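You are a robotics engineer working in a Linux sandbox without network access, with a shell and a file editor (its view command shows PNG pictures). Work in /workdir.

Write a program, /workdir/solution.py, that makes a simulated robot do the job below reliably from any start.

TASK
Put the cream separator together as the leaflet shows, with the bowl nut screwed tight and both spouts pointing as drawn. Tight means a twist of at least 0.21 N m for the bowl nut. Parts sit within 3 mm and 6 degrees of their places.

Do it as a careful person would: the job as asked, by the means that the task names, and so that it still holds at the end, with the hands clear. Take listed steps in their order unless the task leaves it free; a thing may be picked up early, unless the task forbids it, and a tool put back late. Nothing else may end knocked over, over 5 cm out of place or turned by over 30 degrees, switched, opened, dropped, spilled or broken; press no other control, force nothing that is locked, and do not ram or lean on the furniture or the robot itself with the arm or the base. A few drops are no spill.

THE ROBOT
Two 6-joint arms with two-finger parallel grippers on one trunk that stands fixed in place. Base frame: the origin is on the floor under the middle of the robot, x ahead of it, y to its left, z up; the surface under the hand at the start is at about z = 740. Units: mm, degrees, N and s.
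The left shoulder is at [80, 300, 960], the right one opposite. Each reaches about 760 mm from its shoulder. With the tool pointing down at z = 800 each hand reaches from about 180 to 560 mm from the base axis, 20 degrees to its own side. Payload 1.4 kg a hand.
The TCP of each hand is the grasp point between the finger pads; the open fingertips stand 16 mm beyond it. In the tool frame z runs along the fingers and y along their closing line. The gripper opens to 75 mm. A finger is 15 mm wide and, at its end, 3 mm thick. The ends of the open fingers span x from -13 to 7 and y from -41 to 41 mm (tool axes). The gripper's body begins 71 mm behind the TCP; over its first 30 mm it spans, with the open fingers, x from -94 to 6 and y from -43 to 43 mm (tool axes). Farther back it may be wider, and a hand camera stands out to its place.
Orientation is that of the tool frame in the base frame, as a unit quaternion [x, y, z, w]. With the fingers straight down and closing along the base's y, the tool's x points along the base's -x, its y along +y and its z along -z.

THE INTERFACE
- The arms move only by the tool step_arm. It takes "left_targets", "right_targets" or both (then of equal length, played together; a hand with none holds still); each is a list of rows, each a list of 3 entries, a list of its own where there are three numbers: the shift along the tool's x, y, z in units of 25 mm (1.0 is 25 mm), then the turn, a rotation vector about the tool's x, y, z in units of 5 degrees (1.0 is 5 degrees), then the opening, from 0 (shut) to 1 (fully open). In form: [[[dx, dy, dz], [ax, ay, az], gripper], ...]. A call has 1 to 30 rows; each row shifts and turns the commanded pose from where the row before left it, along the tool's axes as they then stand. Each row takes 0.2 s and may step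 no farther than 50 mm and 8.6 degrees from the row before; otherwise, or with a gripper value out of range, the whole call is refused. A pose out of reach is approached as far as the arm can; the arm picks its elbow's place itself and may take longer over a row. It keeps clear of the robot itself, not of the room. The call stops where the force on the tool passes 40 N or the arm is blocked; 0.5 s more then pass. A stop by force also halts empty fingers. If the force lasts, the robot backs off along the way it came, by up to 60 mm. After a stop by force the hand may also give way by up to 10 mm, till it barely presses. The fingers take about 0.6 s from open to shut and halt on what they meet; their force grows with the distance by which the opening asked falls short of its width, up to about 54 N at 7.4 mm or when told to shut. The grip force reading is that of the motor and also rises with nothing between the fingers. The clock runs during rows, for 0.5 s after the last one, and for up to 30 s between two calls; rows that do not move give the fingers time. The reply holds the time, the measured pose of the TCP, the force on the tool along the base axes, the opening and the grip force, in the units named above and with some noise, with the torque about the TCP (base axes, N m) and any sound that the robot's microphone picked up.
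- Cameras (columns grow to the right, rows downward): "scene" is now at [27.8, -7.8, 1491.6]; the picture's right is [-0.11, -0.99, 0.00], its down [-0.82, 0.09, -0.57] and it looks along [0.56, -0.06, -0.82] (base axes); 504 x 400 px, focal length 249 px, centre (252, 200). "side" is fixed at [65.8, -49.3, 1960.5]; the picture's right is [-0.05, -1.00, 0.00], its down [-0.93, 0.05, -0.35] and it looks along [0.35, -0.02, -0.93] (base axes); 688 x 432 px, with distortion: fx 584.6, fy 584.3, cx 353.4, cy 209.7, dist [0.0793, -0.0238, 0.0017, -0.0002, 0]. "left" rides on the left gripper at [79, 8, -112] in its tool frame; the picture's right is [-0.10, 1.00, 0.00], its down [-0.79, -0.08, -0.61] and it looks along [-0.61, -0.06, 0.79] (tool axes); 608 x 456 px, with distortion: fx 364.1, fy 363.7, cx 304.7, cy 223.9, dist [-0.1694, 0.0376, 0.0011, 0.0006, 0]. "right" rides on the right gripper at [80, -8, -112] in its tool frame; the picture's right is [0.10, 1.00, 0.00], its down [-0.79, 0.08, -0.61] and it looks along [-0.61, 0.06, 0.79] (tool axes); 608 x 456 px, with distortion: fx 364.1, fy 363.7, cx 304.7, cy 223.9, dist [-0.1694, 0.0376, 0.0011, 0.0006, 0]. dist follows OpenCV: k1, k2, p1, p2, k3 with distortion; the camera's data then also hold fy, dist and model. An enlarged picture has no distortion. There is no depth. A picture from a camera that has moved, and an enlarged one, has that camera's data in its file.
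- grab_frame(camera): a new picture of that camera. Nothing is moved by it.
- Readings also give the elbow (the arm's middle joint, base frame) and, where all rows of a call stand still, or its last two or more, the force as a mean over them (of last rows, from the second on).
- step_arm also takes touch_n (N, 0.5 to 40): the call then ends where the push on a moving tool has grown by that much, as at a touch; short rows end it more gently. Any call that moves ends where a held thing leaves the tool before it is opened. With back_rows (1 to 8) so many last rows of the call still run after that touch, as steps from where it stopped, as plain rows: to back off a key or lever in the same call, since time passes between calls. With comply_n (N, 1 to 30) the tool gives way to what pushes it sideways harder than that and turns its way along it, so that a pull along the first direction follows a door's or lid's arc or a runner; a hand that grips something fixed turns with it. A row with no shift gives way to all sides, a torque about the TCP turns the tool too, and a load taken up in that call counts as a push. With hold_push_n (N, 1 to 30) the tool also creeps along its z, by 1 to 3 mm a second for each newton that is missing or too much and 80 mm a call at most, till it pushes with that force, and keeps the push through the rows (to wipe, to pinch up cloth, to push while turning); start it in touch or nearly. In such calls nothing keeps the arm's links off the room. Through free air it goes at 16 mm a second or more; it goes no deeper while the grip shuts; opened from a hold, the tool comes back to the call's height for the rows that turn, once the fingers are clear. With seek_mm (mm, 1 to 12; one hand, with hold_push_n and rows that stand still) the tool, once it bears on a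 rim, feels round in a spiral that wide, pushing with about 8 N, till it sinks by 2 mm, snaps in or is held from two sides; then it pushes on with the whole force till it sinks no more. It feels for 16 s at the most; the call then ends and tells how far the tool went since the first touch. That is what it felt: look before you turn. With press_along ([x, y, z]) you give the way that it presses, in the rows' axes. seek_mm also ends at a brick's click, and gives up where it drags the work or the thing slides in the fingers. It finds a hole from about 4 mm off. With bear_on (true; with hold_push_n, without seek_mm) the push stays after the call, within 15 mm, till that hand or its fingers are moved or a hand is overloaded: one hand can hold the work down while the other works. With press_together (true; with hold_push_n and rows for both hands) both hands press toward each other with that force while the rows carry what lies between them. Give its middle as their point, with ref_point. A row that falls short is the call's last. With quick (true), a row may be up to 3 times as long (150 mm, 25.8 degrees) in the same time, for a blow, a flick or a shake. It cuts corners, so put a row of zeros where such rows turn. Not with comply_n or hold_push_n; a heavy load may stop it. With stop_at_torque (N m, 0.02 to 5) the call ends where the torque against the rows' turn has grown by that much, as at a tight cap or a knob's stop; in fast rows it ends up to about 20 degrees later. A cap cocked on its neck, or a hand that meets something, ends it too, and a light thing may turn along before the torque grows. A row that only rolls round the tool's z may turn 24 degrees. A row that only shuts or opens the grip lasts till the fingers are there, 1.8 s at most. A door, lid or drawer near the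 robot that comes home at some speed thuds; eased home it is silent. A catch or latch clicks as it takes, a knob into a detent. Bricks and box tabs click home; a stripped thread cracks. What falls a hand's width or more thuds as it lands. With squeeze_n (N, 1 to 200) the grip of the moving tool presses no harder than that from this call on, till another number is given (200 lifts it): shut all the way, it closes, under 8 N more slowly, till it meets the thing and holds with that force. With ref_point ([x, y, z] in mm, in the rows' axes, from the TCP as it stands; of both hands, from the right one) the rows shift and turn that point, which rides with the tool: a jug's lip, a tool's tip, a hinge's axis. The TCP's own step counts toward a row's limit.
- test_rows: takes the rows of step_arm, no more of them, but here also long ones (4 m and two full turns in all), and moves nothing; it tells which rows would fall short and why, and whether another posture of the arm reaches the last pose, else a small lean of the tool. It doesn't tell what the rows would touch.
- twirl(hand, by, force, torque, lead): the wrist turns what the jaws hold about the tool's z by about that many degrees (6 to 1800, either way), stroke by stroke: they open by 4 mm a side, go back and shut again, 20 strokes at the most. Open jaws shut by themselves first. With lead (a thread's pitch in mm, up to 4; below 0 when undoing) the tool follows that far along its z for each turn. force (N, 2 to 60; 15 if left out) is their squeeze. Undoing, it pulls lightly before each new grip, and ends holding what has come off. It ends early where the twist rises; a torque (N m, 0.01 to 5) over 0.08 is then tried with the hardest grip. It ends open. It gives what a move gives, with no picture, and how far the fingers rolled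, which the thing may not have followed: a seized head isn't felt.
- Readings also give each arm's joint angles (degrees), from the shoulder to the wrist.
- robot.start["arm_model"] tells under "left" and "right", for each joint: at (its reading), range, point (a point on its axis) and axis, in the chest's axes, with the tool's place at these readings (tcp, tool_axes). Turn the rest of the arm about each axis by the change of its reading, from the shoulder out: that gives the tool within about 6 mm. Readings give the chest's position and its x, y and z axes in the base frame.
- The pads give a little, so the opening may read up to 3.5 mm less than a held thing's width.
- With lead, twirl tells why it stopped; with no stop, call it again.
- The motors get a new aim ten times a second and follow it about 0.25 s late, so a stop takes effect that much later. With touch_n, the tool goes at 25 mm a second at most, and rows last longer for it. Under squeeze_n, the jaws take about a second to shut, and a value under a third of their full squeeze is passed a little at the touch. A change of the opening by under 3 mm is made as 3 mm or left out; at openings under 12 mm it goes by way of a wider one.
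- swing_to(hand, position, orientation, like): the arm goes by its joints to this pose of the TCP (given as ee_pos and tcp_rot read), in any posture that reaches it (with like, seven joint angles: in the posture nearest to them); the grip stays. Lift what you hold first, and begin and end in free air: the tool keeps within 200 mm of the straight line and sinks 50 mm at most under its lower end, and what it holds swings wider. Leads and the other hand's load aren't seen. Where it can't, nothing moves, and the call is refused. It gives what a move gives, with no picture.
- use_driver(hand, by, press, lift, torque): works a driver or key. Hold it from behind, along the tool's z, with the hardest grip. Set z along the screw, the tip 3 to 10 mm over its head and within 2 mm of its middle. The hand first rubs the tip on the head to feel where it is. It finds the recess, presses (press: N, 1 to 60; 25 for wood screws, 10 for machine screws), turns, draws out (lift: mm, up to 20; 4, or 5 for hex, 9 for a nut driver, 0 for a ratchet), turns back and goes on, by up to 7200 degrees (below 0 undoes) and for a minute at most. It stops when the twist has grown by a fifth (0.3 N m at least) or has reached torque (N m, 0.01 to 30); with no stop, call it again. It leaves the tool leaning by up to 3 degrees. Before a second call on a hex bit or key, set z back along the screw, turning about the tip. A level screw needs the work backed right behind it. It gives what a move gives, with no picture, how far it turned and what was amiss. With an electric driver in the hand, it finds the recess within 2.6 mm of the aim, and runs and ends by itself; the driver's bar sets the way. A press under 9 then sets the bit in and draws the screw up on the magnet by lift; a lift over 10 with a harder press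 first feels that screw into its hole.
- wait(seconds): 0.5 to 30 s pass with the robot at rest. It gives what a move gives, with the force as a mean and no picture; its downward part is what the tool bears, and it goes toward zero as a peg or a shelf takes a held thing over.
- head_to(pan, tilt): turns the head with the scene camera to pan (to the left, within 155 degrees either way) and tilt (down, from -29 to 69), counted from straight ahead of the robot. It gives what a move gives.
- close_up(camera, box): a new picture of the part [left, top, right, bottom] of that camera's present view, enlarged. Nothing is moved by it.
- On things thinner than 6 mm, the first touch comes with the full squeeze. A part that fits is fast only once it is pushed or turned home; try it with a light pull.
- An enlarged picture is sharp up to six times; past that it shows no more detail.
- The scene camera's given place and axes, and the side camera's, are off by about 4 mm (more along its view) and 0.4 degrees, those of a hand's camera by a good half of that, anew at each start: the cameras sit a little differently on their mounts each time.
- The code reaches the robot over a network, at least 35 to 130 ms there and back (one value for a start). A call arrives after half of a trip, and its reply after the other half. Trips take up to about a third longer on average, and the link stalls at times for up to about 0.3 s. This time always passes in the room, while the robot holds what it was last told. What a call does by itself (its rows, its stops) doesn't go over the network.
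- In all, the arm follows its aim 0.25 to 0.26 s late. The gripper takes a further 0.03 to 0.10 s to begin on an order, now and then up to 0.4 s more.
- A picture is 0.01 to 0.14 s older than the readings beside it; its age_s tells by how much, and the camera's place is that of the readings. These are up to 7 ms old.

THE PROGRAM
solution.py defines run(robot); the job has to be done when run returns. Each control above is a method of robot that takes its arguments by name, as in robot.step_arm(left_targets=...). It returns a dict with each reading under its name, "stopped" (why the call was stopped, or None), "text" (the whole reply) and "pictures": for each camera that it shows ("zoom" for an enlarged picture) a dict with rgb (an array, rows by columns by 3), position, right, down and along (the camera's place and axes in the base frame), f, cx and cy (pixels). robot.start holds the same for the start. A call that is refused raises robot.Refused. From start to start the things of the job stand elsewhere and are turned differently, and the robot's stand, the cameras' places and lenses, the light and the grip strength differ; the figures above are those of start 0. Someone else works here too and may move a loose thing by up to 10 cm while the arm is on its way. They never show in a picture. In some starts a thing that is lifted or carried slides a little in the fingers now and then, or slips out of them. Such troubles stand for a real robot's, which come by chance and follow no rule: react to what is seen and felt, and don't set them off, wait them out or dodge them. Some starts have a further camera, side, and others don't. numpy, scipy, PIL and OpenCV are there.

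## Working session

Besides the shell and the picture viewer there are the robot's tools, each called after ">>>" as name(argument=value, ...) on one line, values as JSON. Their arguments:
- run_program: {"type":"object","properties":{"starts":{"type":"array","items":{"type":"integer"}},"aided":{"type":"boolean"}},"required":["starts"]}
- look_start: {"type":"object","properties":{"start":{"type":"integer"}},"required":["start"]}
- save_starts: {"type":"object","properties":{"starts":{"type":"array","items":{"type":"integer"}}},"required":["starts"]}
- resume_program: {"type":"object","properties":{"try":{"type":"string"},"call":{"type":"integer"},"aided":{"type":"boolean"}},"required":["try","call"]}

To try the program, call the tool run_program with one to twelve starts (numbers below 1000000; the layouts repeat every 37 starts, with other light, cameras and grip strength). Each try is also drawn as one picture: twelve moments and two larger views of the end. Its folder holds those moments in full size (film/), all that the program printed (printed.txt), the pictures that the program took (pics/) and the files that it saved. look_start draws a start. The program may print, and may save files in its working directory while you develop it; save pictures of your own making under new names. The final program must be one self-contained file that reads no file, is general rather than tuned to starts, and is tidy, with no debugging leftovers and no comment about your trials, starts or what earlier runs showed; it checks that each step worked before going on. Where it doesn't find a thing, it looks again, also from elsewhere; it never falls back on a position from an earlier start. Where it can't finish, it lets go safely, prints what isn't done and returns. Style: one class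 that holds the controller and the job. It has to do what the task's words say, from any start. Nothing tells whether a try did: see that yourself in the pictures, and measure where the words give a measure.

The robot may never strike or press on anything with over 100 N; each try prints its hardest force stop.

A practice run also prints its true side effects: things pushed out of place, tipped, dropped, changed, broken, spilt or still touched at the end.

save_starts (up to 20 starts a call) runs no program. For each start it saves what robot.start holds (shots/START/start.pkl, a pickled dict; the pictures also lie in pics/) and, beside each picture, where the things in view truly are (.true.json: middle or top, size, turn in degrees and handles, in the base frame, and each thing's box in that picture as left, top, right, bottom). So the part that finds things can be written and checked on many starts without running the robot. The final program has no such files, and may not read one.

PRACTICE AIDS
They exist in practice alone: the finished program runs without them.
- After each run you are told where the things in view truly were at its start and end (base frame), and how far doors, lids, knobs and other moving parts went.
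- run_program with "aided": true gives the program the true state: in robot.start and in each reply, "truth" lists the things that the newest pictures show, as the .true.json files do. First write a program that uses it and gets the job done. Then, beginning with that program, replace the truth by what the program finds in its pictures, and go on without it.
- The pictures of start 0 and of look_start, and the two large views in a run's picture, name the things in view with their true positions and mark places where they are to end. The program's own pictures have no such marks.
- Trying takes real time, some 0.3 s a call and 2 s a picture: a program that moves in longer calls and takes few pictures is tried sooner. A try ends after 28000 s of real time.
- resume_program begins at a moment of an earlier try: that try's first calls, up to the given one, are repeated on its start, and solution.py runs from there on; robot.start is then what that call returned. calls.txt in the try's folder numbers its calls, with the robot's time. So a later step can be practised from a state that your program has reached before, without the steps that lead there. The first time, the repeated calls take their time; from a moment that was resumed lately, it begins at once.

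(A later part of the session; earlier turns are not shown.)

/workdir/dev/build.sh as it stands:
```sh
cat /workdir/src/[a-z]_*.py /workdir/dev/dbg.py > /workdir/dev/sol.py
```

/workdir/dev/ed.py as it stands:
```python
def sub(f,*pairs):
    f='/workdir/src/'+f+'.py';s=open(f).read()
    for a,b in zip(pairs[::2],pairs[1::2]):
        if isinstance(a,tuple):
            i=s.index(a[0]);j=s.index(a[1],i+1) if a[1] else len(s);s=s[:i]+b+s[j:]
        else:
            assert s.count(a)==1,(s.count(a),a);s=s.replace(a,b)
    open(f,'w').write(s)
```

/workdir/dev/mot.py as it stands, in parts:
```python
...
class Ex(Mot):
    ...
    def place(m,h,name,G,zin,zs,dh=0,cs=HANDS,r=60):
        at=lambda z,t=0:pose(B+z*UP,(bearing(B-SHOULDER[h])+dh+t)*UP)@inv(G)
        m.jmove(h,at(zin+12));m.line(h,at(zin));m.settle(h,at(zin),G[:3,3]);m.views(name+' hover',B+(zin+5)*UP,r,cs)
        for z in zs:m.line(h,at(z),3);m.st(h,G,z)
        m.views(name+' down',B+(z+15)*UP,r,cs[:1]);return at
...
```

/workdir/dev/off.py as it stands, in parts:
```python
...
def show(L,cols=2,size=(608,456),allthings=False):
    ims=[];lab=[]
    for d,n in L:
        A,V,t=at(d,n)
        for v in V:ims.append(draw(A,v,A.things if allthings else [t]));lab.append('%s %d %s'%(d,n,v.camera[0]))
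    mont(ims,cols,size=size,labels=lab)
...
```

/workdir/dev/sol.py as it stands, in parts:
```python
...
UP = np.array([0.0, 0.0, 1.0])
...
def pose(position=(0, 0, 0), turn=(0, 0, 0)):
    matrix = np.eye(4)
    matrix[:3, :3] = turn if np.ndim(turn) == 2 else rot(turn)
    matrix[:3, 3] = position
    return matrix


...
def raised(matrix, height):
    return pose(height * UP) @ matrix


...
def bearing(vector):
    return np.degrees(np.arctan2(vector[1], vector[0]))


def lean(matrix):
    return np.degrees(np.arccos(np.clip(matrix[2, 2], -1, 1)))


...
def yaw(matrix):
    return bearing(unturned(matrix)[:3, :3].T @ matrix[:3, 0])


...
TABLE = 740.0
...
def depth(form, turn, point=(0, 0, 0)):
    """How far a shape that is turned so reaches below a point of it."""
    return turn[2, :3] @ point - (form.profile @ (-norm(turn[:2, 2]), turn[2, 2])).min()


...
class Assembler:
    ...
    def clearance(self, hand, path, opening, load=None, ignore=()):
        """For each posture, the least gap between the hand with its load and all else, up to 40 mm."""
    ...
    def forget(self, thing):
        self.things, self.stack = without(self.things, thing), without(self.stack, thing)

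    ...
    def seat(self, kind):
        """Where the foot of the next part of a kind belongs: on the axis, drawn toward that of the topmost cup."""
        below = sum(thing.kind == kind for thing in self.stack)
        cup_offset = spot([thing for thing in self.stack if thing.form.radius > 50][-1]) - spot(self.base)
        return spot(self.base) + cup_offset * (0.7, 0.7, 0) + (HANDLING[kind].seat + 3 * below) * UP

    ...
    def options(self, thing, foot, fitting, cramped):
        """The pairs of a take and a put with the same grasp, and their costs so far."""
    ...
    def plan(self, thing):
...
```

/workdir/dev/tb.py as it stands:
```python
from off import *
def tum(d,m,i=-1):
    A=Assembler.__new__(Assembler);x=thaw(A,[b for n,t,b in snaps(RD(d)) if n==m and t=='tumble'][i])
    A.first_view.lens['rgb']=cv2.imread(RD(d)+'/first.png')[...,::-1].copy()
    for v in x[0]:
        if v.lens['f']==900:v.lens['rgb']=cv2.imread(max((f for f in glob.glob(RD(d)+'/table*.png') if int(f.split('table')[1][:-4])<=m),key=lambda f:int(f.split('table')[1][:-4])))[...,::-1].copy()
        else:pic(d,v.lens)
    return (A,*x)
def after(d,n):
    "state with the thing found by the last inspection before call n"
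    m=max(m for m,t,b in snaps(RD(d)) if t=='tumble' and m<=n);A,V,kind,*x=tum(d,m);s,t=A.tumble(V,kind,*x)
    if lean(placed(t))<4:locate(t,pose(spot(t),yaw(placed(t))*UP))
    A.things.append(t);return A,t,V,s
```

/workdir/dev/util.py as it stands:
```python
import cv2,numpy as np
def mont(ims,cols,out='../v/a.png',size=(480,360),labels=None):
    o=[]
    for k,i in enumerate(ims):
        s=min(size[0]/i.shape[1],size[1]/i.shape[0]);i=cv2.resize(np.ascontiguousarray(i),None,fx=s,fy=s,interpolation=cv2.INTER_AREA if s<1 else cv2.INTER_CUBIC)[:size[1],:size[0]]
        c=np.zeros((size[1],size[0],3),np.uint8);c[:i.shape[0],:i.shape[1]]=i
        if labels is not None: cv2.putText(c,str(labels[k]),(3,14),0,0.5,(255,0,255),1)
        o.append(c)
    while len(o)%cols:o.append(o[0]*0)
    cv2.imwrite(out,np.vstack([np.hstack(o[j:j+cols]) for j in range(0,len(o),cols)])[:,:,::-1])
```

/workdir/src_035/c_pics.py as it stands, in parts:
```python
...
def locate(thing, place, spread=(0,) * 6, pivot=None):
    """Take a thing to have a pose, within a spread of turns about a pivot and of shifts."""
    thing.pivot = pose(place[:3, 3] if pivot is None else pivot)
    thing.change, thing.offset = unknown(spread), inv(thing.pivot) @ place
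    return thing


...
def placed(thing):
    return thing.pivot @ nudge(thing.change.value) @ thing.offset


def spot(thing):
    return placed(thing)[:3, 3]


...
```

```bash
cd /workdir; cat src/f_find.py src/g_move.py; cat dev/lg.sh
```

```text
    # -------------------------------------------------------------- finding

    def sightings(self, view, kind, cells, reach=60):
        """Upright things of a kind within a reach of the given spots, as (likeness, thing), the best first."""
        step = 2.5 + SHAPES[kind].radius / 40
        shifts = grid(steps(reach, step), steps(reach, step), [0])
        scores = np.concatenate([self.likeness(view, body(kind, pose(cell)), shifts, step) for cell in cells])
        spots = np.concatenate([cell + shifts for cell in cells])
        for other in self.things:
            if other.kind in PARTS + ("base",) and not other.hand:
                scores[norm((spots - spot(other))[:, :2], axis=1) < other.form.radius + SHAPES[kind].radius - 8] = 0
        found = []
        while len(found) < PARTS.count(kind) + 3 and scores.max() > 0.06:
            thing = body(kind, pose(spots[scores.argmax()]), (0, 0, 8 * (kind in POINTED), 15, 15, 0))
            scores[norm(spots - spot(thing), axis=1) < 12] = 0
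            if kind in POINTED:
                self.find_heading(view, thing)
            self.fit([view], [thing], [thing.change], 4)
            found.append((self.likeness(view, thing)[0], thing))
        return sorted(found, key=lambda entry: -entry[0])

    def find_heading(self, view, thing):
        places = [pose(spot(thing), angle * UP) for angle in steps(POINTED[thing.kind], 2)]
        self.believe(thing, max(places, key=lambda place: self.likeness(view, body(thing.kind, place), step=3)[0]))

    def cells(self, kind):
        """Spots that cover the table around the base, at the height where a kind of part is kept."""
        return apply(placed(self.base), grid(range(-180, 301, 120), range(-540, 541, 120), [PERCH.get(kind, 0)]))

    def missing(self):
        return [kind for kind in SEARCH_ORDER if sum(thing.kind == kind for thing in self.things) < PARTS.count(kind)]

    def find_parts(self, view):
        for kind in self.missing():
            for score, thing in self.sightings(view, kind, self.cells(kind)):
                if score > 0.27 and kind in self.missing() and all(norm(spot(other) - spot(thing)) > 20 for other in self.loose()):
                    self.things.append(thing)

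    def loose(self):
        return [thing for thing in without(self.things, *self.stack) if thing.kind in PARTS and not thing.hand]

    def find_holders(self, view):
        """The rack under the discs and the rest under the ring."""
        spots = {kind: np.array([spot(thing) * (1, 1, 0) + TABLE * UP for thing in self.loose() if thing.kind == kind])
                 for kind in ("plug", "disc", "ring")}
        if len(spots["plug"]) and len(spots["disc"]):
            racks = [pose(spots["plug"][0], angle * UP) for angle in steps(90, 0.5)]
            rack = min(racks, key=lambda rack: norm(apply(rack, PEGS) - spots["disc"][:, None], axis=2).min(1).clip(0, 10).sum())
            self.things.append(body("rack", rack))
        for centre in spots["ring"]:
            rest = body("rest", pose(centre), (0, 0, 8, 2, 2, 0))
            self.find_heading(view, rest)
            self.things.append(rest)

    def survey(self):
        """Find the base and the parts, and calibrate the cameras and arms on them."""
        for hand in HANDS:
            self.park(hand)
        for pan in (0, 15, -15):
            self.robot.head_to(pan=pan, tilt=58)
            view = self.table_view()
            found = self.sightings(view, "base", grid(range(300, 700, 120), range(-360, 361, 120), [TABLE]))
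            if found and found[0][0] > 0.2:
                break
        else:
            raise Trouble("the base is not to be seen")
        self.base = found[0][1]
        self.things, self.stack = [self.base], [self.base]
        self.first_view = view
        self.find_parts(view)
        self.calibrate(view)
        locate(self.base, placed(self.base))
        self.find_holders(view)

    # -------------------------------------------------------------- calibrating

    def lookouts(self, hand, targets, count):
        """Postures, as unlike as can be, from which the hand's camera sees the targets; the first sees the first one."""
        options = []
        for target, turn, roll, tilt, distance in product(targets, (0, -50, 50), (0, -35, 35), (20, 35, 5), (190, 140)):
            tool = slanted(target, bearing(target - SHOULDER[hand]) + turn, tilt) @ pose(turn=roll * UP)
            tool = tool @ pose((0.4 * distance - 35, 0, -distance))
            angles = self.solve(hand, tool)
            if angles is not None and room(angles) > 2 and abs(angles[2]) < 56 and tool[2, 3] > TABLE + 150:
                options.append(angles)
        options = np.array([angles for angles in options if self.clearance(hand, [angles], SPAN) >= 40])
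        chosen = list(options[:1])
        while 0 < len(chosen) < count:
            chosen.append(options[norm((options[:, None] - chosen) / (2, 1, 1, 1, 1, 2), axis=2).min(1).argmax()])
        return chosen[:1] + sorted(chosen[1:], key=lambda angles: -abs(angles[0] - PARK[hand][0]))

    def register(self, view, groups, free, reach, earlier=()):
        """Bring a view roughly into line by seeking each group of things up to a reach from where it should appear."""
        camera, step = self.camera_frame(view)[0], min(3, reach / 9)
        shifts = grid(steps(reach, step), steps(reach, step), [0]) @ camera[:3, :3].T
        view.marks = []
        for group in groups:
            group = [thing for thing in group if reach > 40 or self.edges_of(view, camera, thing, 40)]
            scores = sum((self.likeness(view, thing, shifts, 1.3 * step) for thing in group), np.zeros(len(shifts)))
            if scores.max() > 0.1:
                view.marks += self.match(view, group, step, shifts[scores.argmax()])
        for width in np.geomspace(reach, 0.7 * step, 8):
            self.refine([view, *earlier], free, width)

    def calibrate(self, table_view):
        """Fit the errors of the joints and the cameras, together with the places of the things."""
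        views, free = [table_view], [self.scene_error] + [thing.change for thing in self.things]
        self.fit(views, self.things, free, 2)
        for hand, arm in self.arms.items():
            arm.opening = SPAN
            own, errors = [], [arm.zero, arm.sag, arm.root, arm.mount]
            for angles in self.lookouts(hand, [spot(thing) + thing.form.height / 2 * UP for thing in self.things], 11) + [PARK[hand]]:
                with suppress(Trouble):
                    self.travel(hand, angles)
                view = self.wide_view(hand)
                errors.append(arm.slack)
                if not own:
                    self.register(view, [[self.base]], errors[:1], 100)
                self.register(view, [[thing] for thing in self.things], errors, 36, own)
                self.fit([view], self.things + arm.grip[:2], errors, 4, own)
                own.append(view)
            views, free = views + own, free + errors
        for reach in (3, 1.5):
            self.fit(views, self.things + [part for arm in self.arms.values() for part in arm.grip[:2]], free, reach)

    # -------------------------------------------------------------- moving

    def solve(self, hand, tool):
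        """The joint readings at which the tool truly has a pose; None beyond the arm's range."""
        arm = self.arms[hand]
        angles = inverse(hand, inv(self.root(hand)) @ tool)
        if angles is None:
            return None
        angles = angles - arm.zero.value - arm.slack.value
        angles = angles - (FLEX + arm.sag.value) * gravity(chain(hand, angles))
        return angles if room(angles) > -4 else None

    def clearance(self, hand, path, opening, load=None, ignore=()):
        """For each posture, the least gap between the hand with its load and all else, up to 40 mm."""
        balls = hand_balls(hand, opening)
        if load is not None:
            skin = apply(placed(load), np.vstack([surface(load.form, int(5 * load.form.radius)), *load.form.blocks]))
            balls = np.r_[balls, np.c_[skin, np.zeros(len(skin))]]
        as_read = [chain(hand, angles) for angles in path]
        true = [self.true_chain(hand, angles, gravity(frames)) for angles, frames in zip(path, as_read)]
        radii, gaps = np.tile(np.r_[balls[:, 3], 45], (len(path), 1)), np.full((len(path), len(balls) + 1), 40.0)
        # The robot keeps clear of itself by its readings.
        for chains, things in ((as_read, self.fixtures), (true, without(self.things, *map(self.held, HANDS), *ignore))):
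            points = np.array([np.r_[apply(frames[-1], balls[:, :3]), frames[3:4, :3, 3]] for frames in chains])
            for thing in things:
                local = apply(inv(placed(thing)), points)
                near = norm(local - thing.form.middle, axis=2) < thing.form.bound + radii + gaps
                if near.any():
                    gaps[near] = np.minimum(gaps[near], distance(thing.form, local[near]) - radii[near])
        return np.minimum(gaps, np.where(radii > 5, points[..., 2] - radii - TABLE, 40)).min(1)

    def rows(self, hand, path):
        """The rows that lead the command through joint postures, none of them too long."""
        rows, last = [], forward(hand, self.arms[hand].command)
        for tool in (forward(hand, angles) for angles in path):
            count = int(max(norm((tool - last)[:3, 3]) / 48, norm(rotvec(inv(last) @ tool)) / 8.4)) + 1
            for between in [blend(last, tool, (i + 1) / count) for i in range(count)]:
                step, last = inv(last) @ between, between
                rows.append([(step[:3, 3] / 25).tolist(), (rotvec(step) / 5).tolist(), self.arms[hand].opening / SPAN])
        return rows

    def send(self, hand, path, **options):
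        """Command joint postures in turn. A stop on the way is a trouble."""
        arm = self.arms[hand]
        rows, before, start = self.rows(hand, path), arm.command, arm.angles
        for first in range(0, len(rows), 30):
            self.reply = self.robot.step_arm(**{hand + "_targets": rows[first:first + 30]}, **options)
            stopped, short = self.reply["stopped"], "out of reach" in self.reply["text"]
            if stopped or short:
                break
        arm.angles, arm.command = read_joints(self.reply, hand), np.array(path[-1])
        self.track_friction(arm, np.diff([before, *path], axis=0), arm.angles - start)
        if stopped or short:
            arm.command, arm.play = arm.angles.copy(), np.zeros(6)
        if stopped and "left the tool" in stopped:
            self.forget(self.held(hand))
        if stopped or short and norm((forward(hand, path[-1]) - forward(hand, arm.angles))[:3, 3]) > 8:
            raise Trouble(stopped or "the arm fell short")

    @staticmethod
    def track_friction(arm, commanded, moved):
        """Note how far the command leads each joint within its friction, and on which side its gears bear."""
        moves = []
        for step in commanded:
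            play = np.clip(arm.play + step, -STICTION, STICTION)
            moves.append(step - play + arm.play)
            arm.play = play
        moves[0] = moves[0] + moved - sum(moves)
        for move in moves:
            arm.lash = np.clip(arm.lash + move / 0.2, -1, 1)
        arm.play = np.where(abs(moves[-1]) > 0.12, np.sign(moves[-1]) * STICTION, arm.play)

    def follow(self, hand, path):
        """Move the joints by as much as a path does, taking up their friction where they reverse."""
        arm = self.arms[hand]
        origin, play, commands = arm.command - arm.play - path[0], arm.play, []
        for last, angles in zip(path, path[1:]):
            play = np.clip(play + 8 * STICTION * (angles - last), -STICTION, STICTION)
            commands.append(origin + angles + play)
        self.send(hand, commands)

    def trace(self, hand, tools):
        path = [self.solve(hand, tool) for tool in tools]
        if any(angles is None for angles in path):
            raise Trouble("a pose is out of reach")
        self.follow(hand, path)

    def line(self, hand, goal, step=8.0):
        """Move the tool straight to a pose."""
        self.trace(hand, straight(self.tool(hand), goal, step))

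    def carry(self, thing, places):
        """Move a held part through poses, the first of them its present one."""
        self.trace(thing.hand, [place @ inv(placed(thing)) for place in places])

    def settle(self, hand, goal, point, tolerance=0.7, tries=10):
        """Edge a point of the tool up to its goal, each time with the few joints that help most. Returns what is left."""
        arm, weights = self.arms[hand], np.array([1.5, 1.5, 1, 1, 1, 0.7])
        masks, spent = grid(*[(0, 1)] * 6), np.zeros(3)
        for _ in range(tries):
            tool = self.tool(hand)
            error = np.r_[rotvec(goal @ inv(tool)), apply(goal, point) - apply(tool, point)]
            if norm(error[3:5]) < tolerance and abs(error[5]) < 1.5 * tolerance and norm(error[:3]) < max(1, tolerance):
                break
            frames = chain(hand, arm.angles)
            slope = jacobian(frames, apply(frames[-1], point))
            slopes = slope * weights[:, None] * masks[:, None]
            moves = np.linalg.solve(slopes.mT @ slopes + 0.15 * np.eye(6), (slopes.mT @ (error * weights))[..., None])
            costs = (((slopes @ moves)[..., 0] - error * weights) ** 2).sum(1)
            moves = moves[..., 0]
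            move = 0.8 * moves[np.argmin(costs + (0.15 * moves**2 + 0.04 * masks + 0.08 * (moves * arm.play < 0)).sum(1))]
            self.send(hand, [arm.command + move + (move != 0) * (np.sign(move) * STICTION - arm.play)])
            spent += slope[3:] @ move - apply(self.tool(hand), point) + apply(tool, point)
            if norm(spent) > 10:
                break
        return apply(goal, point) - apply(self.tool(hand), point)

    def route(self, hand, goal):
        """A path to a posture that rises clear of everything, stepping aside at either end where something is overhead."""
        arm = self.arms[hand]

        def path(rise, *sidesteps):
            ends = [shifted(hand, end, shift) for end, shift in zip((arm.angles, goal), sidesteps)]
            return paced(hand, [arm.angles, ends[0], *(lifted(hand, end, *rise) for end in ends), ends[1], goal])

        @cache
        def cost(choice):
            gaps = self.clearance(hand, path(*choice), max(arm.opening, self.reply[hand + "_opening"]), self.held(hand))
            return len(gaps) + ((40 - gaps) ** 3).sum() / 300 + ((15 - gaps).clip(0) ** 2).sum() + 2 * norm(choice[1:], axis=1).sum()

        choice = (RISES[0], SIDESTEPS[0], SIDESTEPS[0])
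        for index, variants in ((0, RISES), (1, SIDESTEPS), (2, SIDESTEPS), (0, RISES)):
            choice = min(((*choice[:index], variant, *choice[index + 1:]) for variant in variants), key=cost)
        return path(*choice)

    def travel(self, hand, goal):
        if goal is None:
            raise Trouble("a pose is out of reach")
        arm, path = self.arms[hand], self.route(hand, goal)
        arm.slack = self.fresh_slack()
        self.follow(hand, path)
        if self.held(hand) is None:
            arm.command = arm.angles + np.clip(arm.command - arm.angles, -STICTION - 0.3, STICTION + 0.3)

    def parked(self, hand):
        return abs(self.arms[hand].angles - PARK[hand]).max() < 6

    def park(self, hand):
        if not self.parked(hand):
            self.travel(hand, PARK[hand])
        if self.arms[hand].opening > NARROW:
            self.work_fingers(hand, NARROW)

    def held(self, hand):
        return next((thing for thing in self.things if thing.hand == hand), None)

    def forget(self, thing):
        self.things, self.stack = without(self.things, thing), without(self.stack, thing)

    def work_fingers(self, hand, opening, force=200):
        """Open or shut the fingers and wait until they stand still."""
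        arm = self.arms[hand]
        arm.opening = float(opening)
        for _ in range(5):
            before = self.reply[hand + "_opening"]
            self.send(hand, [arm.command], squeeze_n=force)
            if min(abs(self.reply[hand + "_opening"] - np.array([before, opening]))) < 0.7:
                break
        return self.reply[hand + "_opening"]
# lg.sh run lo hi
awk -v lo=$2 -v hi=$3 '{n=substr($1,2)+0; if(substr($1,1,1)!="#")n=l; l=n; if(n>=lo&&n<=hi)print}' /workdir/runs/$1/log.txt | sed 's/  */ /g; s/ [0-9]*s / /; s/RuntimeError//; s/\[ /[/g; s/ T\[[^]]*\]//' | cut -c1-${4:-140}
```

```bash
cd /workdir/dev; python - <<'E'
from ed import sub
sub('j_job','''            if lean(placed(thing)) < 4:
                locate(thing, pose(spot(thing), yaw(placed(thing)) * UP))
''','''            place = pose(spot(thing), yaw(placed(thing)) * UP) if lean(placed(thing)) < 4 else placed(thing)
            locate(thing, raised(place, max(0, TABLE + depth(thing.form, place) - place[2, 3])))
''')
sub('h_plan','''        if not plan:
            raise''','''        if not plan:
            self.forget(thing)
            raise''')
E
grep -n "def locate" -A12 ../src/c_pics.py; grep -n "def body" -A8 ../src/c_pics.py;  sh lg.sh 035_start57 960 1000 170 | head -40; sh lg.sh 035_start54 200 300 170 | grep -v "settle\|work_f\| at " | head -70
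```

```text
25:def locate(thing, place, spread=(0,) * 6, pivot=None):
26-    """Take a thing to have a pose, within a spread of turns about a pivot and of shifts."""
27-    thing.pivot = pose(place[:3, 3] if pivot is None else pivot)
28-    thing.change, thing.offset = unknown(spread), inv(thing.pivot) @ place
29-    return thing
30-
31-
32-def body(kind, place, spread=(0,) * 6, hand=None):
33-    """A thing of a kind; in a hand, its pose counts from the tool."""
34-    return locate(Record(kind=kind, form=SHAPES[kind], way=HANDLING.get(kind), hand=hand), place, spread)
35-
36-
37-def placed(thing):
32:def body(kind, place, spread=(0,) * 6, hand=None):
33-    """A thing of a kind; in a hand, its pose counts from the tool."""
34-    return locate(Record(kind=kind, form=SHAPES[kind], way=HANDLING.get(kind), hand=hand), place, spread)
35-
36-
37-def placed(thing):
38-    return thing.pivot @ nudge(thing.change.value) @ thing.offset
39-
40-
#960 work_fingers left 18 -> 18.00
#961 !! plan ('there is no way to grip it')
#961 plan cream -> EXC
#961 recover cream
#962 work_fingers left 18 -> 18.00
#963 !! plan ('there is no way to grip it')
#963 plan cream -> EXC
#963 recover cream
#964 work_fingers left 18 -> 18.00
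#965 !! plan ('there is no way to grip it')
#965 plan cream -> EXC
#965 recover cream
#966 work_fingers left 18 -> 18.00
#967 !! plan ('there is no way to grip it')
#967 plan cream -> EXC
#967 recover cream
#968 work_fingers left 18 -> 18.00
#969 !! plan ('there is no way to grip it')
#969 plan cream -> EXC
#969 recover cream
#970 work_fingers left 18 -> 18.00
#971 !! plan ('there is no way to grip it')
#971 plan cream -> EXC
#971 recover cream
#972 work_fingers left 18 -> 18.00
#973 !! plan ('there is no way to grip it')
#973 plan cream -> EXC
#973 recover cream
#974 work_fingers left 18 -> 18.00
#975 !! plan ('there is no way to grip it')
#975 plan cream -> EXC
#975 recover cream
#976 work_fingers left 18 -> 18.00
#977 !! plan ('there is no way to grip it')
#977 plan cream -> EXC
#977 !! install ('cream: there is no way to grip it')
#977 FAILED cream Traceback (most recent call last):
 File "solution.py", line 2039, in run
 A.install(k)
 ~~~~~~~~~^^^
#200 stack [-0. -0. 0.] [1. 0.1 0.4]
#200 see ring pic201 0.55 0.67 [2.6 -3.9 202.2] lean [-0.6 0.9] d [-0.6 -0.1 0.2] 0
#203 RECOVERED ring
#203 set_aside ring namespace(place=array([[-0.1, -1. , 0. , 433.8],
 [1. , -0.1, 0. , -341.9],
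 [0. , 0. , 1. , 749. ],
 [0. , 0. , 0. , 1. ]]), fitting=False)
#205 see ring pic206 0.61 [-14.8 -266.1 50. ] lean [0.2 0. ] d [0.7 0.3 -0.6] 0
#206 lower ring [433.8 -341.9 749. ]
#212 lower -> True
#212 let_go ring
#215 !! install Done()
#215 install plug
#215 plan plug -> r t40 s0 h-60 y90 c2.4
#215 grip plug r t40 s0 h-60 y90 c2.4
#217 see plug pic218 0.69 [-150.8 -275.6 15.9] lean [-0. -0.] d [-0.6 0.3 -0.1] 0
#224 see plug pic225 0.65 [-151.5 -273.3 44. ] lean [0.4 -1.7] d [-0.6 0.9 -0.4] 2
#225 TEXT ['heard: thud']
#225 SABOTAGE plug 4 [359.6 -282.7 977. ]
#226 recover plug
#233 TRUTH 
#233 search plug
#236 stack [-0.4 -0.3 -0.2] [-0.7 0.6 0.1]
#236 see plug pic237 0.03 0.02 0.00 [1.8 -3.2 245.6] lean [-0. -0.5]
#245 tumble pic238 0.43 [394.4 -329. 748.6] lean 93 dir 71 cpu 3
#245 tumble pic238 0.27 [365. -322.1 798.3] lean 145 dir 13 cpu 3
#245 tumble pic238 0.33 [390.4 -281.8 781.4] lean 30 dir 145 cpu 4
#245 tumble pic238 0.20 [379.1 -314.3 793.5] lean 150 dir 6 cpu 3
#245 tumble pic238 0.09 [345.5 -327.8 808.4] lean 45 dir 105 cpu 3
#245 tumble pic238 0.10 [433. -301. 769.8] lean 122 dir 169 cpu 3
#245 inspect pic238 plug
#249 tumble pic250 0.50 [394.1 -329. 747.8] lean 90 dir 72 cpu 12
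#249 plan plug -> r t100 s0 h70 y49 c46.1 cr relay [572.7 -272.4 750. ] lean 90
#249 grip plug r t100 s0 h70 y49 c46.1 cr relay [572.7 -272.4 750. ] lean 90
#251 see plug pic252 0.55 [-69.5 -297.5 8.1] lean [17.6 54.5] d [-0.5 0.5 0.1] 0
#263 see plug pic264 0.50 [-66.5 -296.3 23.1] lean [16.9 54.7] d [0.1 -1.6 -0.2] 1
#263 set_aside plug r t100 s0 h70 y49 c46.1 cr relay [572.7 -272.4 750. ] lean 90
#265 see plug pic266 0.59 [124.2 -201.1 52.5] lean [-28.8 49.6] d [-0.1 0.2 -1. ] 1
#272 lower plug [572.7 -272.4 750. ]
#278 lower -> True
#278 let_go plug
#286 TRUTH 
#286 search plug
#295 tumble pic288 0.48 [551.9 -233. 748.9] lean 92 dir 120 cpu 3
#295 tumble pic288 0.28 [547.6 -251.8 775. ] lean 44 dir 144 cpu 2
#295 tumble pic288 0.43 [511.2 -193.9 780.1] lean 33 dir 168 cpu 3
#295 tumble pic288 0.00 [226.5 -680.6 775.3] lean 45 dir 69 cpu 3
#295 tumble pic288 0.00 [411. -319.2 795.3] lean 0 dir -69 cpu 2
#295 tumble pic288 0.19 [555.1 -255. 777.1] lean 40 dir 155 cpu 3
#295 inspect pic288 plug
#299 tumble pic300 0.43 [549.8 -233.4 750.8] lean 91 dir 120 cpu 11
#299 plan plug -> r t-95 s0 h-70 y11 c43.1 relay [572.7 -272.4 750. ] lean 90
#299 grip plug r t-95 s0 h-70 y11 c43.1 relay [572.7 -272.4 750. ] lean 90
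```

```bash
cd /workdir/dev; cat > t1.py <<'E'
from tb import *
for d,n in (((35,54),249),((35,54),299),((35,55),260),((35,58),260)):
    A,t,V,s=after(d,n);print(d,n,s,placed(t)[:3,3],lean(placed(t)),bearing(placed(t)[:,2]), len(A.stack))
    t.way=Record(**dict(vars(t.way),tilts=(15,90)))
    foot=A.seat(t.kind)+t.way.drop*UP
    for cr in(False,True):
        O=sorted(A.options(t,foot,True,cr),key=lambda o:o.cost);seen=set()
        for o in O:
            k=(o.hand,o.tilt,o.heading)
            if k in seen:continue
            seen.add(k)
            if len(seen)<7:print(cr,k,'%.1f'%o.cost,A.clearance(o.hand,o.paths[0],t.way.opening,ignore=[t]),A.clearance(o.hand,o.paths[0],t.way.opening),A.clearance(o.hand,o.paths[1],t.way.opening))
E
python t1.py; for s in 55 58; do sh lg.sh 035_start$s 190 424 170 | grep  "plan\|inspect\|!!\|TRUTH" -A0 | grep -v "^--" | head -40; done
```

```text
(35, 54) 249 0.504265288511912 [ 380.51 -371.9   748.03] 90.28526938249009 72.4891177838745 1
False ('right', 60, 70) 6.3 [  8.92  -7.04 -11.15] [  8.92  -7.04 -11.15] [40. 40. 40. 40.]
False ('right', 65, 70) 7.2 [ 18.7   -5.88 -12.35] [ 18.7   -5.88 -12.35] [40. 40. 40. 40.]
False ('right', 55, 70) 7.3 [  2.06  -9.87 -15.33] [  2.06  -9.87 -15.33] [40. 40. 40. 40.]
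False ('right', 90, 70) 7.5 [35.94  6.13 -7.48] [35.94  6.13 -7.48] [40. 40. 40. 40.]
False ('right', 85, 70) 7.7 [37.09  1.62 -8.24] [37.09  1.62 -8.24] [40. 40. 40. 40.]
False ('right', 60, 80) 8.0 [  9.96  -9.02 -15.2 ] [  9.96  -9.02 -15.2 ] [40. 40. 40. 40.]
True ('right', 60, 70) 6.3 [  2.64  -7.04 -11.15] [  2.64  -7.04 -11.15] [40. 40. 40. 40.]
True ('right', 60, 75) 6.3 [  0.19  -9.48 -13.48] [  0.19  -9.48 -13.48] [40. 40. 40. 40.]
True ('right', 55, 70) 7.2 [ -2.29  -9.87 -15.33] [ -2.29  -9.87 -15.33] [40. 40. 40. 40.]
True ('right', 65, 70) 7.2 [  8.08  -5.88 -12.35] [  8.08  -5.88 -12.35] [40. 40. 40. 40.]
True ('right', 65, 75) 7.3 [  5.82  -4.74 -12.  ] [  5.82  -4.74 -12.  ] [40. 40. 40. 40.]
True ('right', 55, 75) 7.3 [ -4.74 -10.78 -16.46] [ -4.74 -10.78 -16.46] [40. 40. 40. 40.]
(35, 54) 299 0.43084120750427246 [ 572.33 -272.38  751.89] 91.42008984180868 120.06155043101413 1
False ('right', 60, 120) 5.7 [-28.42 -43.67 -47.29] [-28.42 -43.67 -47.29] [40. 40. 40. 40.]
False ('right', 55, 120) 6.4 [-37.74 -47.82 -52.69] [-37.74 -47.82 -52.69] [40. 40. 40. 40.]
False ('right', 65, 120) 6.8 [-17.75 -35.75 -46.02] [-17.75 -35.75 -46.02] [40. 40. 40. 40.]
False ('right', 60, 110) 7.1 [-28.72 -44.25 -47.88] [-28.72 -44.25 -47.88] [40. 40. 40. 40.]
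False ('right', 60, 130) 7.5 [-23.44 -41.74 -45.61] [-23.44 -41.74 -45.61] [40. 40. 40. 40.]
False ('right', 70, 120) 8.1 [-12.88 -26.29 -37.  ] [-12.88 -26.29 -37.  ] [40. 40. 40. 40.]
True ('right', 60, 120) 5.7 [-21.32 -43.67 -47.29] [-21.32 -43.67 -47.29] [40. 40. 40. 40.]
True ('right', 60, 115) 6.2 [-23.13 -44.15 -47.77] [-23.13 -44.15 -47.77] [40. 40. 40. 40.]
True ('right', 60, 125) 6.2 [-23.29 -42.87 -46.5 ] [-23.29 -42.87 -46.5 ] [40. 40. 40. 40.]
True ('right', 55, 120) 6.4 [-29.08 -47.82 -52.69] [-29.08 -47.82 -52.69] [40. 40. 40. 40.]
True ('right', 65, 120) 6.8 [-22.23 -35.75 -46.02] [-22.23 -35.75 -46.02] [40. 40. 40. 40.]
True ('right', 60, 110) 7.1 [-25.56 -44.25 -47.88] [-25.56 -44.25 -47.88] [40. 40. 40. 40.]
(35, 55) 260 0.48503604531288147 [ 505.41 -239.8   747.4 ] 90.30543791124549 14.600748922742461 1
(35, 58) 260 0.4765006999174754 [ 407.78 -278.24  746.53] 89.6562520424806 -1.8803783166026105 1
False ('right', 90, 0) 7.1 [39.61 12.63 -5.37] [39.61 12.63 -5.37] [40. 40. 40. 40.]
False ('right', 85, 0) 8.1 [40.   10.7  -8.13] [40.   10.7  -8.13] [40. 40. 40. 40.]
False ('right', 90, -10) 8.8 [33.48 13.43 -6.15] [33.48 13.43 -6.15] [40. 40. 40. 40.]
False ('right', 90, 10) 9.6 [40.  11.5 -5.6] [40.  11.5 -5.6] [40. 40. 40. 40.]
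False ('right', 85, -10) 10.0 [ 37.02   6.89 -13.15] [ 37.02   6.89 -13.15] [40. 40. 40. 40.]
False ('right', 85, 10) 10.6 [40.   11.6  -5.36] [40.   11.6  -5.36] [40. 40. 40. 40.]
True ('right', 90, 0) 7.1 [36.99 12.63 -5.37] [36.99 12.63 -5.37] [40. 40. 40. 40.]
True ('right', 90, -5) 7.4 [35.31 14.34 -4.94] [35.31 14.34 -4.94] [40. 40. 40. 40.]
True ('right', 85, 0) 7.8 [34.32 10.7  -8.13] [34.32 10.7  -8.13] [40. 40. 40. 40.]
True ('right', 85, -5) 8.2 [ 32.52   8.56 -10.88] [ 32.52   8.56 -10.88] [40. 40. 40. 40.]
True ('right', 90, 5) 8.4 [36.08 11.98 -4.43] [36.08 11.98 -4.43] [40. 40. 40. 40.]
True ('right', 90, -10) 8.7 [33.66 13.43 -6.15] [33.66 13.43 -6.15] [40. 40. 40. 40.]
#193 !! install Done()
#193 plan plug -> r t50 s0 h-30 y60 c2.7
#211 TRUTH 
#223 inspect pic216 plug
#227 plan plug -> r t135 s0 h20 y2 c69.4 relay [440.6 120.4 750. ] lean 90
#267 TRUTH 
#276 inspect pic269 plug
#280 plan plug -> l t105 s0 h20 y75 c42.9 relay [450.6 211.4 750. ] lean 90
#307 TRUTH 
#316 inspect pic309 plug
#320 inspect pic309 plug
#324 inspect pic309 plug
#328 plan plug -> l t-90 s0 h-80 y-2 c41.1 relay [450.6 211.4 750. ] lean 90
#361 TRUTH 
#370 inspect pic363 plug
#374 inspect pic363 plug
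#383 inspect pic384 plug
#388 inspect pic384 plug
#395 inspect pic396 plug
#414 !! search Limit()
#414 plan float -> r t40 s0 h40 y-10 c1.2
#203 !! install Done()
#203 plan plug -> r t40 s0 h-60 y90 c2.1
#224 TRUTH 
#236 inspect pic229 plug
#240 inspect pic229 plug
#244 plan plug -> r t95 s0 h-25 y-90 c52.7 cr relay [616.5 -341.2 750. ] lean 90
#276 TRUTH 
#285 inspect pic278 plug
#289 inspect pic278 plug
#293 inspect pic278 plug
#312 inspect pic313 plug
#329 inspect pic330 plug
#333 inspect pic330 plug
#341 inspect pic342 plug
#356 TRUTH 
#365 inspect pic358 plug
#384 inspect pic385 plug
#389 inspect pic385 plug
#420 TRUTH 
#424 !! search Limit()
#424 plan float -> r t30 s0 h0 y30 c0.4
```

```bash
cd /workdir/runs; for d in *; do [ -f $d/log.txt ] && awk -v d=$d '/ install [a-z]/{k=$NF} /!!.*left the tool/{print d,$1,k}' $d/log.txt; done; grep -l "left the tool" */calls.txt | head -30
```

```text
019_start0 #609 nut
019_start10 #107 ring
019_start12 #629 nut
019_start12 #642 nut
019_start2 #709 nut
019_start4 #149 cone
019_start6 #743 nut
019_start6 #763 nut
019_start8 #692 nut
019_start8 #726 nut
019_start8 #783 nut
020_start0 #74 bottom
021_start17 #466 hood
021_start17 #868 tank
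022_start14 #113 ring
024_start20 #469 neck
024_start22 #131 cone
024_start23 #229 ring
024_start26 #80 bottom
024_start3 #565 hood
025_start1 #236 neck
026_start30 #172 cone
027_start29 #750 
029_start33 #75 bottom
034_start46 #953 chamber
034_start50 #521 hood
035_start55 #478 float
035_start56 #576 neck
035_start57 #500 neck
```

```bash
cd /workdir/dev; python - <<'E'
from ed import sub
sub('j_job','''        if thing.kind == "plug":
            self.press_home''','''        if thing.kind == "plug" and plan.tilt <= 70:
            self.press_home''')
sub('d_parts','drop=10.5, play=1.5)','drop=10.5, tilts=(15, 85), play=1.5)')
E
F='settle\|work_f\| at \|stack\|recover'
sh lg.sh 035_start56 523 640 150 | grep -v "$F" | head -50; echo; sh lg.sh 035_start54 926 1060 150 | grep -v "$F"| grep -v "tumble.*cpu .$" | head -50
```

```text
#523 !! install Done()
#523 install neck
#523 plan neck -> r t25 s0 h-20 y50 c1.7
#523 grip neck r t25 s0 h-20 y50 c1.7
#527 see neck pic528 0.84 [-82.3 -314.9 22.9] lean [0. -0.] d [-0.2 -0.8 -0.1] 0
#542 see neck pic543 0.80 [-83.9 -314.9 48.3] lean [1. 0.2] d [0.7 -0.6 -0.3] 1
#543 SABOTAGE neck 3 [426.4 -386.5 947.7]
#551 TRUTH [503 -343 756] tilt 149
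#551 search neck
#553 see neck pic554 0.08 0.01 [3. -3.3 168.2] lean [-1.1 -0.4]
#562 tumble pic555 0.52 [498.2 -339.4 756.4] lean 149 dir 31 cpu 7
#562 tumble pic555 0.13 [518.2 -296.9 772.7] lean 107 dir -26 cpu 7
#562 tumble pic555 0.53 [497.6 -339. 757.1] lean 149 dir 32 cpu 7
#562 tumble pic555 0.10 [488.1 -362.3 766.2] lean 92 dir 12 cpu 6
#562 tumble pic555 0.10 [410.3 -352.6 770.1] lean 121 dir -149 cpu 8
#562 tumble pic555 0.13 [510.4 -292.5 768.1] lean 175 dir -37 cpu 7
#562 inspect pic555 neck
#566 tumble pic567 0.73 [498.6 -339.7 754.4] lean 149 dir 33 cpu 14
#566 plan neck -> r t130 s0 h10 y110 c26.4 relay [473.8 204.1 760.8] lean 54
#566 grip neck r t130 s0 h10 y110 c26.4 relay [473.8 204.1 760.8] lean 54
#568 see neck pic569 0.67 [-2.8 -278. 23.5] lean [24.3 16.1] d [-1.7 -2.9 0.2] 1
#575 see neck pic576 0.91 [-2.8 -274.9 49.1] lean [20.6 10.5] d [1.7 2.7 2.3] 7
#575 set_aside neck r t130 s0 h10 y110 c26.4 relay [473.8 204.1 760.8] lean 54
#576 TEXT ['heard: thud']
#576 !! set_aside ('stopped in row 17 (right hand): the held thing left the tool; the commanded pose is now the measured one')
#583 TRUTH [648 -12 751] tilt 180
#583 search neck
#592 tumble pic585 0.48 [641.2 -10.1 753.8] lean 179 dir 176 cpu 6
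#592 tumble pic585 0.19 [639.7 4.1 757.5] lean 140 dir 90 cpu 7
#592 tumble pic585 0.14 [516.6 -294.5 773.7] lean 101 dir -31 cpu 6
#592 tumble pic585 0.10 [410.3 -352.5 770.1] lean 120 dir -149 cpu 6
#592 tumble pic585 0.15 [511.3 -294.6 763.8] lean 171 dir -105 cpu 7
#592 tumble pic585 0.29 [633.9 -38.8 768.9] lean 73 dir -74 cpu 6
#592 inspect pic585 neck
#592 tumble pic585 0.51 [640.2 -10. 755.2] lean 178 dir -168 cpu 5
#592 inspect pic585 neck
#592 tumble pic585 0.25 [634.2 -25.9 769.6] lean 75 dir -14 cpu 5
#592 inspect pic585 neck
#592 tumble pic585 0.51 [639.7 -10.1 755.5] lean 178 dir 89 cpu 5
#594 tumble pic595 0.08 [419.1 -580.8 766.2] lean 41 dir 0 cpu 5
#594 tumble pic595 0.07 [426.6 -550.5 758.2] lean 133 dir 176 cpu 5
#594 tumble pic595 0.04 [389.1 -560.2 765.9] lean 45 dir -6 cpu 4
#594 tumble pic595 0.06 [437.6 -613.9 757.6] lean 134 dir 177 cpu 5
#594 tumble pic595 0.01 [304.1 -538.3 763. ] lean 109 dir -19 cpu 5
#594 tumble pic595 0.05 [395.1 -597.4 757.6] lean 135 dir 176 cpu 5
#597 tumble pic598 0.13 [505.1 268.3 766.1] lean 40 dir 81 cpu 5
#597 tumble pic598 0.17 [370.2 250. 757.4] lean 124 dir 154 cpu 5
#597 tumble pic598 0.08 [492.5 255.8 765.9] lean 45 dir 14 cpu 6
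#597 tumble pic598 0.06 [543.7 265.9 765.5] lean 48 dir 56 cpu 6
#597 tumble pic598 0.06 [470.6 271.5 754.3] lean 161 dir -117 cpu 6

#926 !! install Done()
#926 install chamber
#926 plan chamber -> r t25 s1 h60 y-10 c0.2
#926 grip chamber r t25 s1 h60 y-10 c0.2
#928 see chamber pic929 0.62 [-81.8 175.4 -0. ] lean [-0. 0.] d [0.6 -0.7 -0. ] 0
#937 see chamber pic938 0.59 [-85.2 170.7 19.8] lean [0.3 1.6] d [-0.2 -0.5 0.5] 1
#938 TEXT ['heard: thud']
#938 SABOTAGE chamber 4 [364.2 69.6 930.1]
#946 TRUTH [225 69 796] tilt 90
#946 search chamber
#949 see chamber pic950 0.01 0.12 0.00 [-3.4 -2.9 181.3] lean [-0.3 0.3]
#958 inspect pic951 chamber
#962 tumble pic963 0.40 [224.6 65.3 792.9] lean 90 dir -108 cpu 14
#962 plan chamber -> l t55 s1 h-105 y64 c4.6 cr
#962 grip chamber l t55 s1 h-105 y64 c4.6 cr
#964 see chamber pic965 0.22 [-223. 164.4 53.3] lean [-16.8 -54.8] d [-4.5 4.9 0.2] 1
#964 !! grip ('it is not where it was expected')
#971 TRUTH [220 71 795] tilt 90
#971 search chamber
#974 see chamber pic975 0.01 0.10 0.00 [0.2 -2.6 181. ] lean [0. -0.1]
#983 inspect pic976 chamber
#987 tumble pic988 0.25 [627. -619.1 787.7] lean 44 dir 162 cpu 13
#987 inspect pic976 chamber
#991 tumble pic992 0.16 [627.7 -294.5 793.2] lean 91 dir -86 cpu 13
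#991 inspect pic976 chamber
#996 tumble pic997 0.41 [219.5 66.7 792. ] lean 90 dir -108 cpu 13
#996 plan chamber -> l t55 s1 h-110 y71 c5.1 cr
#996 grip chamber l t55 s1 h-110 y71 c5.1 cr
#998 see chamber pic999 0.24 [-224. 162.8 52.3] lean [-17.7 -54.5] d [-0.4 2. 0.1] 0
#998 !! grip ('it is not where it was expected')
#1005 TRUTH [219 71 795] tilt 90
#1005 search chamber
#1008 see chamber pic1009 -0.01 0.11 0.00 [-2.9 -3. 178.8] lean [-0.8 0.1]
#1017 inspect pic1010 chamber
#1021 tumble pic1022 0.17 [687.8 -552.5 826.8] lean 134 dir 172 cpu 11
#1021 inspect pic1010 chamber
#1026 inspect pic1010 chamber
#1033 inspect pic1034 chamber
#1037 tumble pic1038 0.17 [570.3 -516.4 785.7] lean 152 dir -178 cpu 10
#1037 inspect pic1034 chamber
#1041 inspect pic1034 chamber
#1047 inspect pic1048 chamber
#1052 inspect pic1048 chamber
#1056 tumble pic1057 0.12 [724.3 248.3 796.7] lean 40 dir 4 cpu 10
#1059 inspect pic1060 chamber
```

```bash
cd /workdir/dev; F='settle\|work_f\| at \|stack\|recover'
sh lg.sh 035_start57 890 962 150 | grep -v "$F" | grep -v "tumble.*cpu .$"| tail -22; echo; sh lg.sh 035_start55 1157 1338 150 | grep -v "$F"| grep -v "tumble.*cpu .$" | head -50;  python - <<'E'
from off import *
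show([((35,54),965),((35,54),999)])
E
```

```text
#925 SABOTAGE cream 5 [355.8 276.1 934.5]
#933 TRUTH [245 330 757] tilt 0
#933 search cream
#936 see cream pic937 0.03 0.06 0.00 [3.4 3.1 155.8] lean [0.9 -0.3] amiss -8.8
#945 inspect pic938 cream
#945 tumble pic938 0.56 [255.2 324. 755.2] lean 1 dir -111 cpu 10
#945 inspect pic938 cream
#949 tumble pic950 0.49 [282.5 279.2 754.1] lean 179 dir -139 cpu 27
#949 !! plan ('there is no way to grip it')
#949 plan cream -> EXC
#951 !! plan ('there is no way to grip it')
#951 plan cream -> EXC
#953 !! plan ('there is no way to grip it')
#953 plan cream -> EXC
#955 !! plan ('there is no way to grip it')
#955 plan cream -> EXC
#957 !! plan ('there is no way to grip it')
#957 plan cream -> EXC
#959 !! plan ('there is no way to grip it')
#959 plan cream -> EXC
#961 !! plan ('there is no way to grip it')
#961 plan cream -> EXC

#1157 !! install Done()
#1157 install milk
#1157 plan milk -> l t45 s-1 h-40 y90 c2.3
#1157 grip milk l t45 s-1 h-40 y90 c2.3
#1159 see milk pic1160 0.73 [194.1 102.5 -0. ] lean [0. 0.] d [1.5 0.4 -0. ] 1 amiss 12.1
#1169 see milk pic1170 0.64 [179.8 108.6 4.9] lean [2.8 -1.4] d [-1.9 1.9 0.8] 2 amiss 10.3
#1170 TEXT ['heard: thud']
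#1170 SABOTAGE milk 6 [549.3 -20.6 975.7]
#1178 TRUTH [593 135 783] tilt 90
#1178 search milk
#1181 see milk pic1182 0.00 0.08 0.02 [1.6 -1.4 105.3] lean [0.3 0.6] amiss 4.7
#1190 inspect pic1183 milk
#1194 tumble pic1195 0.68 [595.8 130.4 782.6] lean 90 dir -142 cpu 28
#1194 plan milk -> l t65 s-1 h-120 y-180 c20.4 cr
#1194 grip milk l t65 s-1 h-120 y-180 c20.4 cr
#1197 see milk pic1198 0.69 [143.2 144.3 55.1] lean [-44.4 -36.2] d [8.3 -3.9 0.4] 2 amiss -60.0
#1197 !! grip ('it has been moved')
#1199 plan milk -> l t70 s-1 h-120 y-180 c22.4 cr
#1199 grip milk l t70 s-1 h-120 y-180 c22.4 cr
#1201 see milk pic1202 0.38 [148.7 138.2 55.2] lean [-43.4 -37.4] d [5.4 -6.1 0.1] 2 amiss -60.7
#1205 !! grip ('the hand is held back')
#1207 plan milk -> l t80 s-1 h-130 y-69 c15.1 cr relay [556.8 174.7 750.4] lean 12
#1207 grip milk l t80 s-1 h-130 y-69 c15.1 cr relay [556.8 174.7 750.4] lean 12
#1209 see milk pic1210 0.12 [157.4 140.6 55.1] lean [-42.2 -38.7] d [8.8 2.3 -0.1] 2 amiss -62.6
#1209 !! grip ('it is not where it was expected')
#1216 TRUTH [620 113 783] tilt 90
#1216 search milk
#1219 see milk pic1220 0.00 0.10 0.00 [1.1 -0. 168.9] lean [0.3 0.6] amiss -82.2
#1228 inspect pic1221 milk
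#1232 tumble pic1233 0.68 [622.4 107.8 782.6] lean 90 dir -129 cpu 26
#1232 plan milk -> r t-25 s-1 h55 y118 c46.6 cr relay [591.6 180.9 796. ] lean 90
#1232 grip milk r t-25 s-1 h55 y118 c46.6 cr relay [591.6 180.9 796. ] lean 90
#1235 see milk pic1236 0.53 [162.8 137.2 55.1] lean [-35.7 -44.8] d [1.1 2.1 -0.1] 1 amiss -72.9
#1248 !! grip ('the fingers missed it')
#1250 plan milk -> r t-25 s-1 h55 y118 c48.3 cr relay [591.6 180.9 796. ] lean 90
#1250 grip milk r t-25 s-1 h55 y118 c48.3 cr relay [591.6 180.9 796. ] lean 90
#1252 see milk pic1253 0.60 [150.9 150.6 55.2] lean [-35.5 -44.9] d [-11.9 13.4 0.1] 1 amiss -73.2
#1252 !! grip ('it has been moved')
#1254 plan milk -> l t80 s-1 h-115 y-72 c16.5 cr relay [556.8 174.7 750.4] lean 12
#1254 grip milk l t80 s-1 h-115 y-72 c16.5 cr relay [556.8 174.7 750.4] lean 12
#1258 see milk pic1259 0.61 [155.1 150.5 55.5] lean [-35.5 -45. ] d [4.2 -0.1 0.3] 2 amiss -75.0
#1266 !! grip ('the fingers missed it')
#1268 plan milk -> l t80 s-1 h-120 y-65 c18.3 cr relay [556.8 174.7 750.4] lean 12
#1268 grip milk l t80 s-1 h-120 y-65 c18.3 cr relay [556.8 174.7 750.4] lean 12
#1270 see milk pic1271 0.25 [178.2 140.1 55.5] lean [-34.2 -45.9] d [23.1 -10.3 0. ] 2 amiss -76.8
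#1270 !! grip ('it is not where it was expected')
#1277 TRUTH [634 116 783] tilt 90
#1277 search milk
#1286 inspect pic1279 milk
#1290 tumble pic1291 0.56 [636. 111.6 784.4] lean 91 dir -119 cpu 28
```

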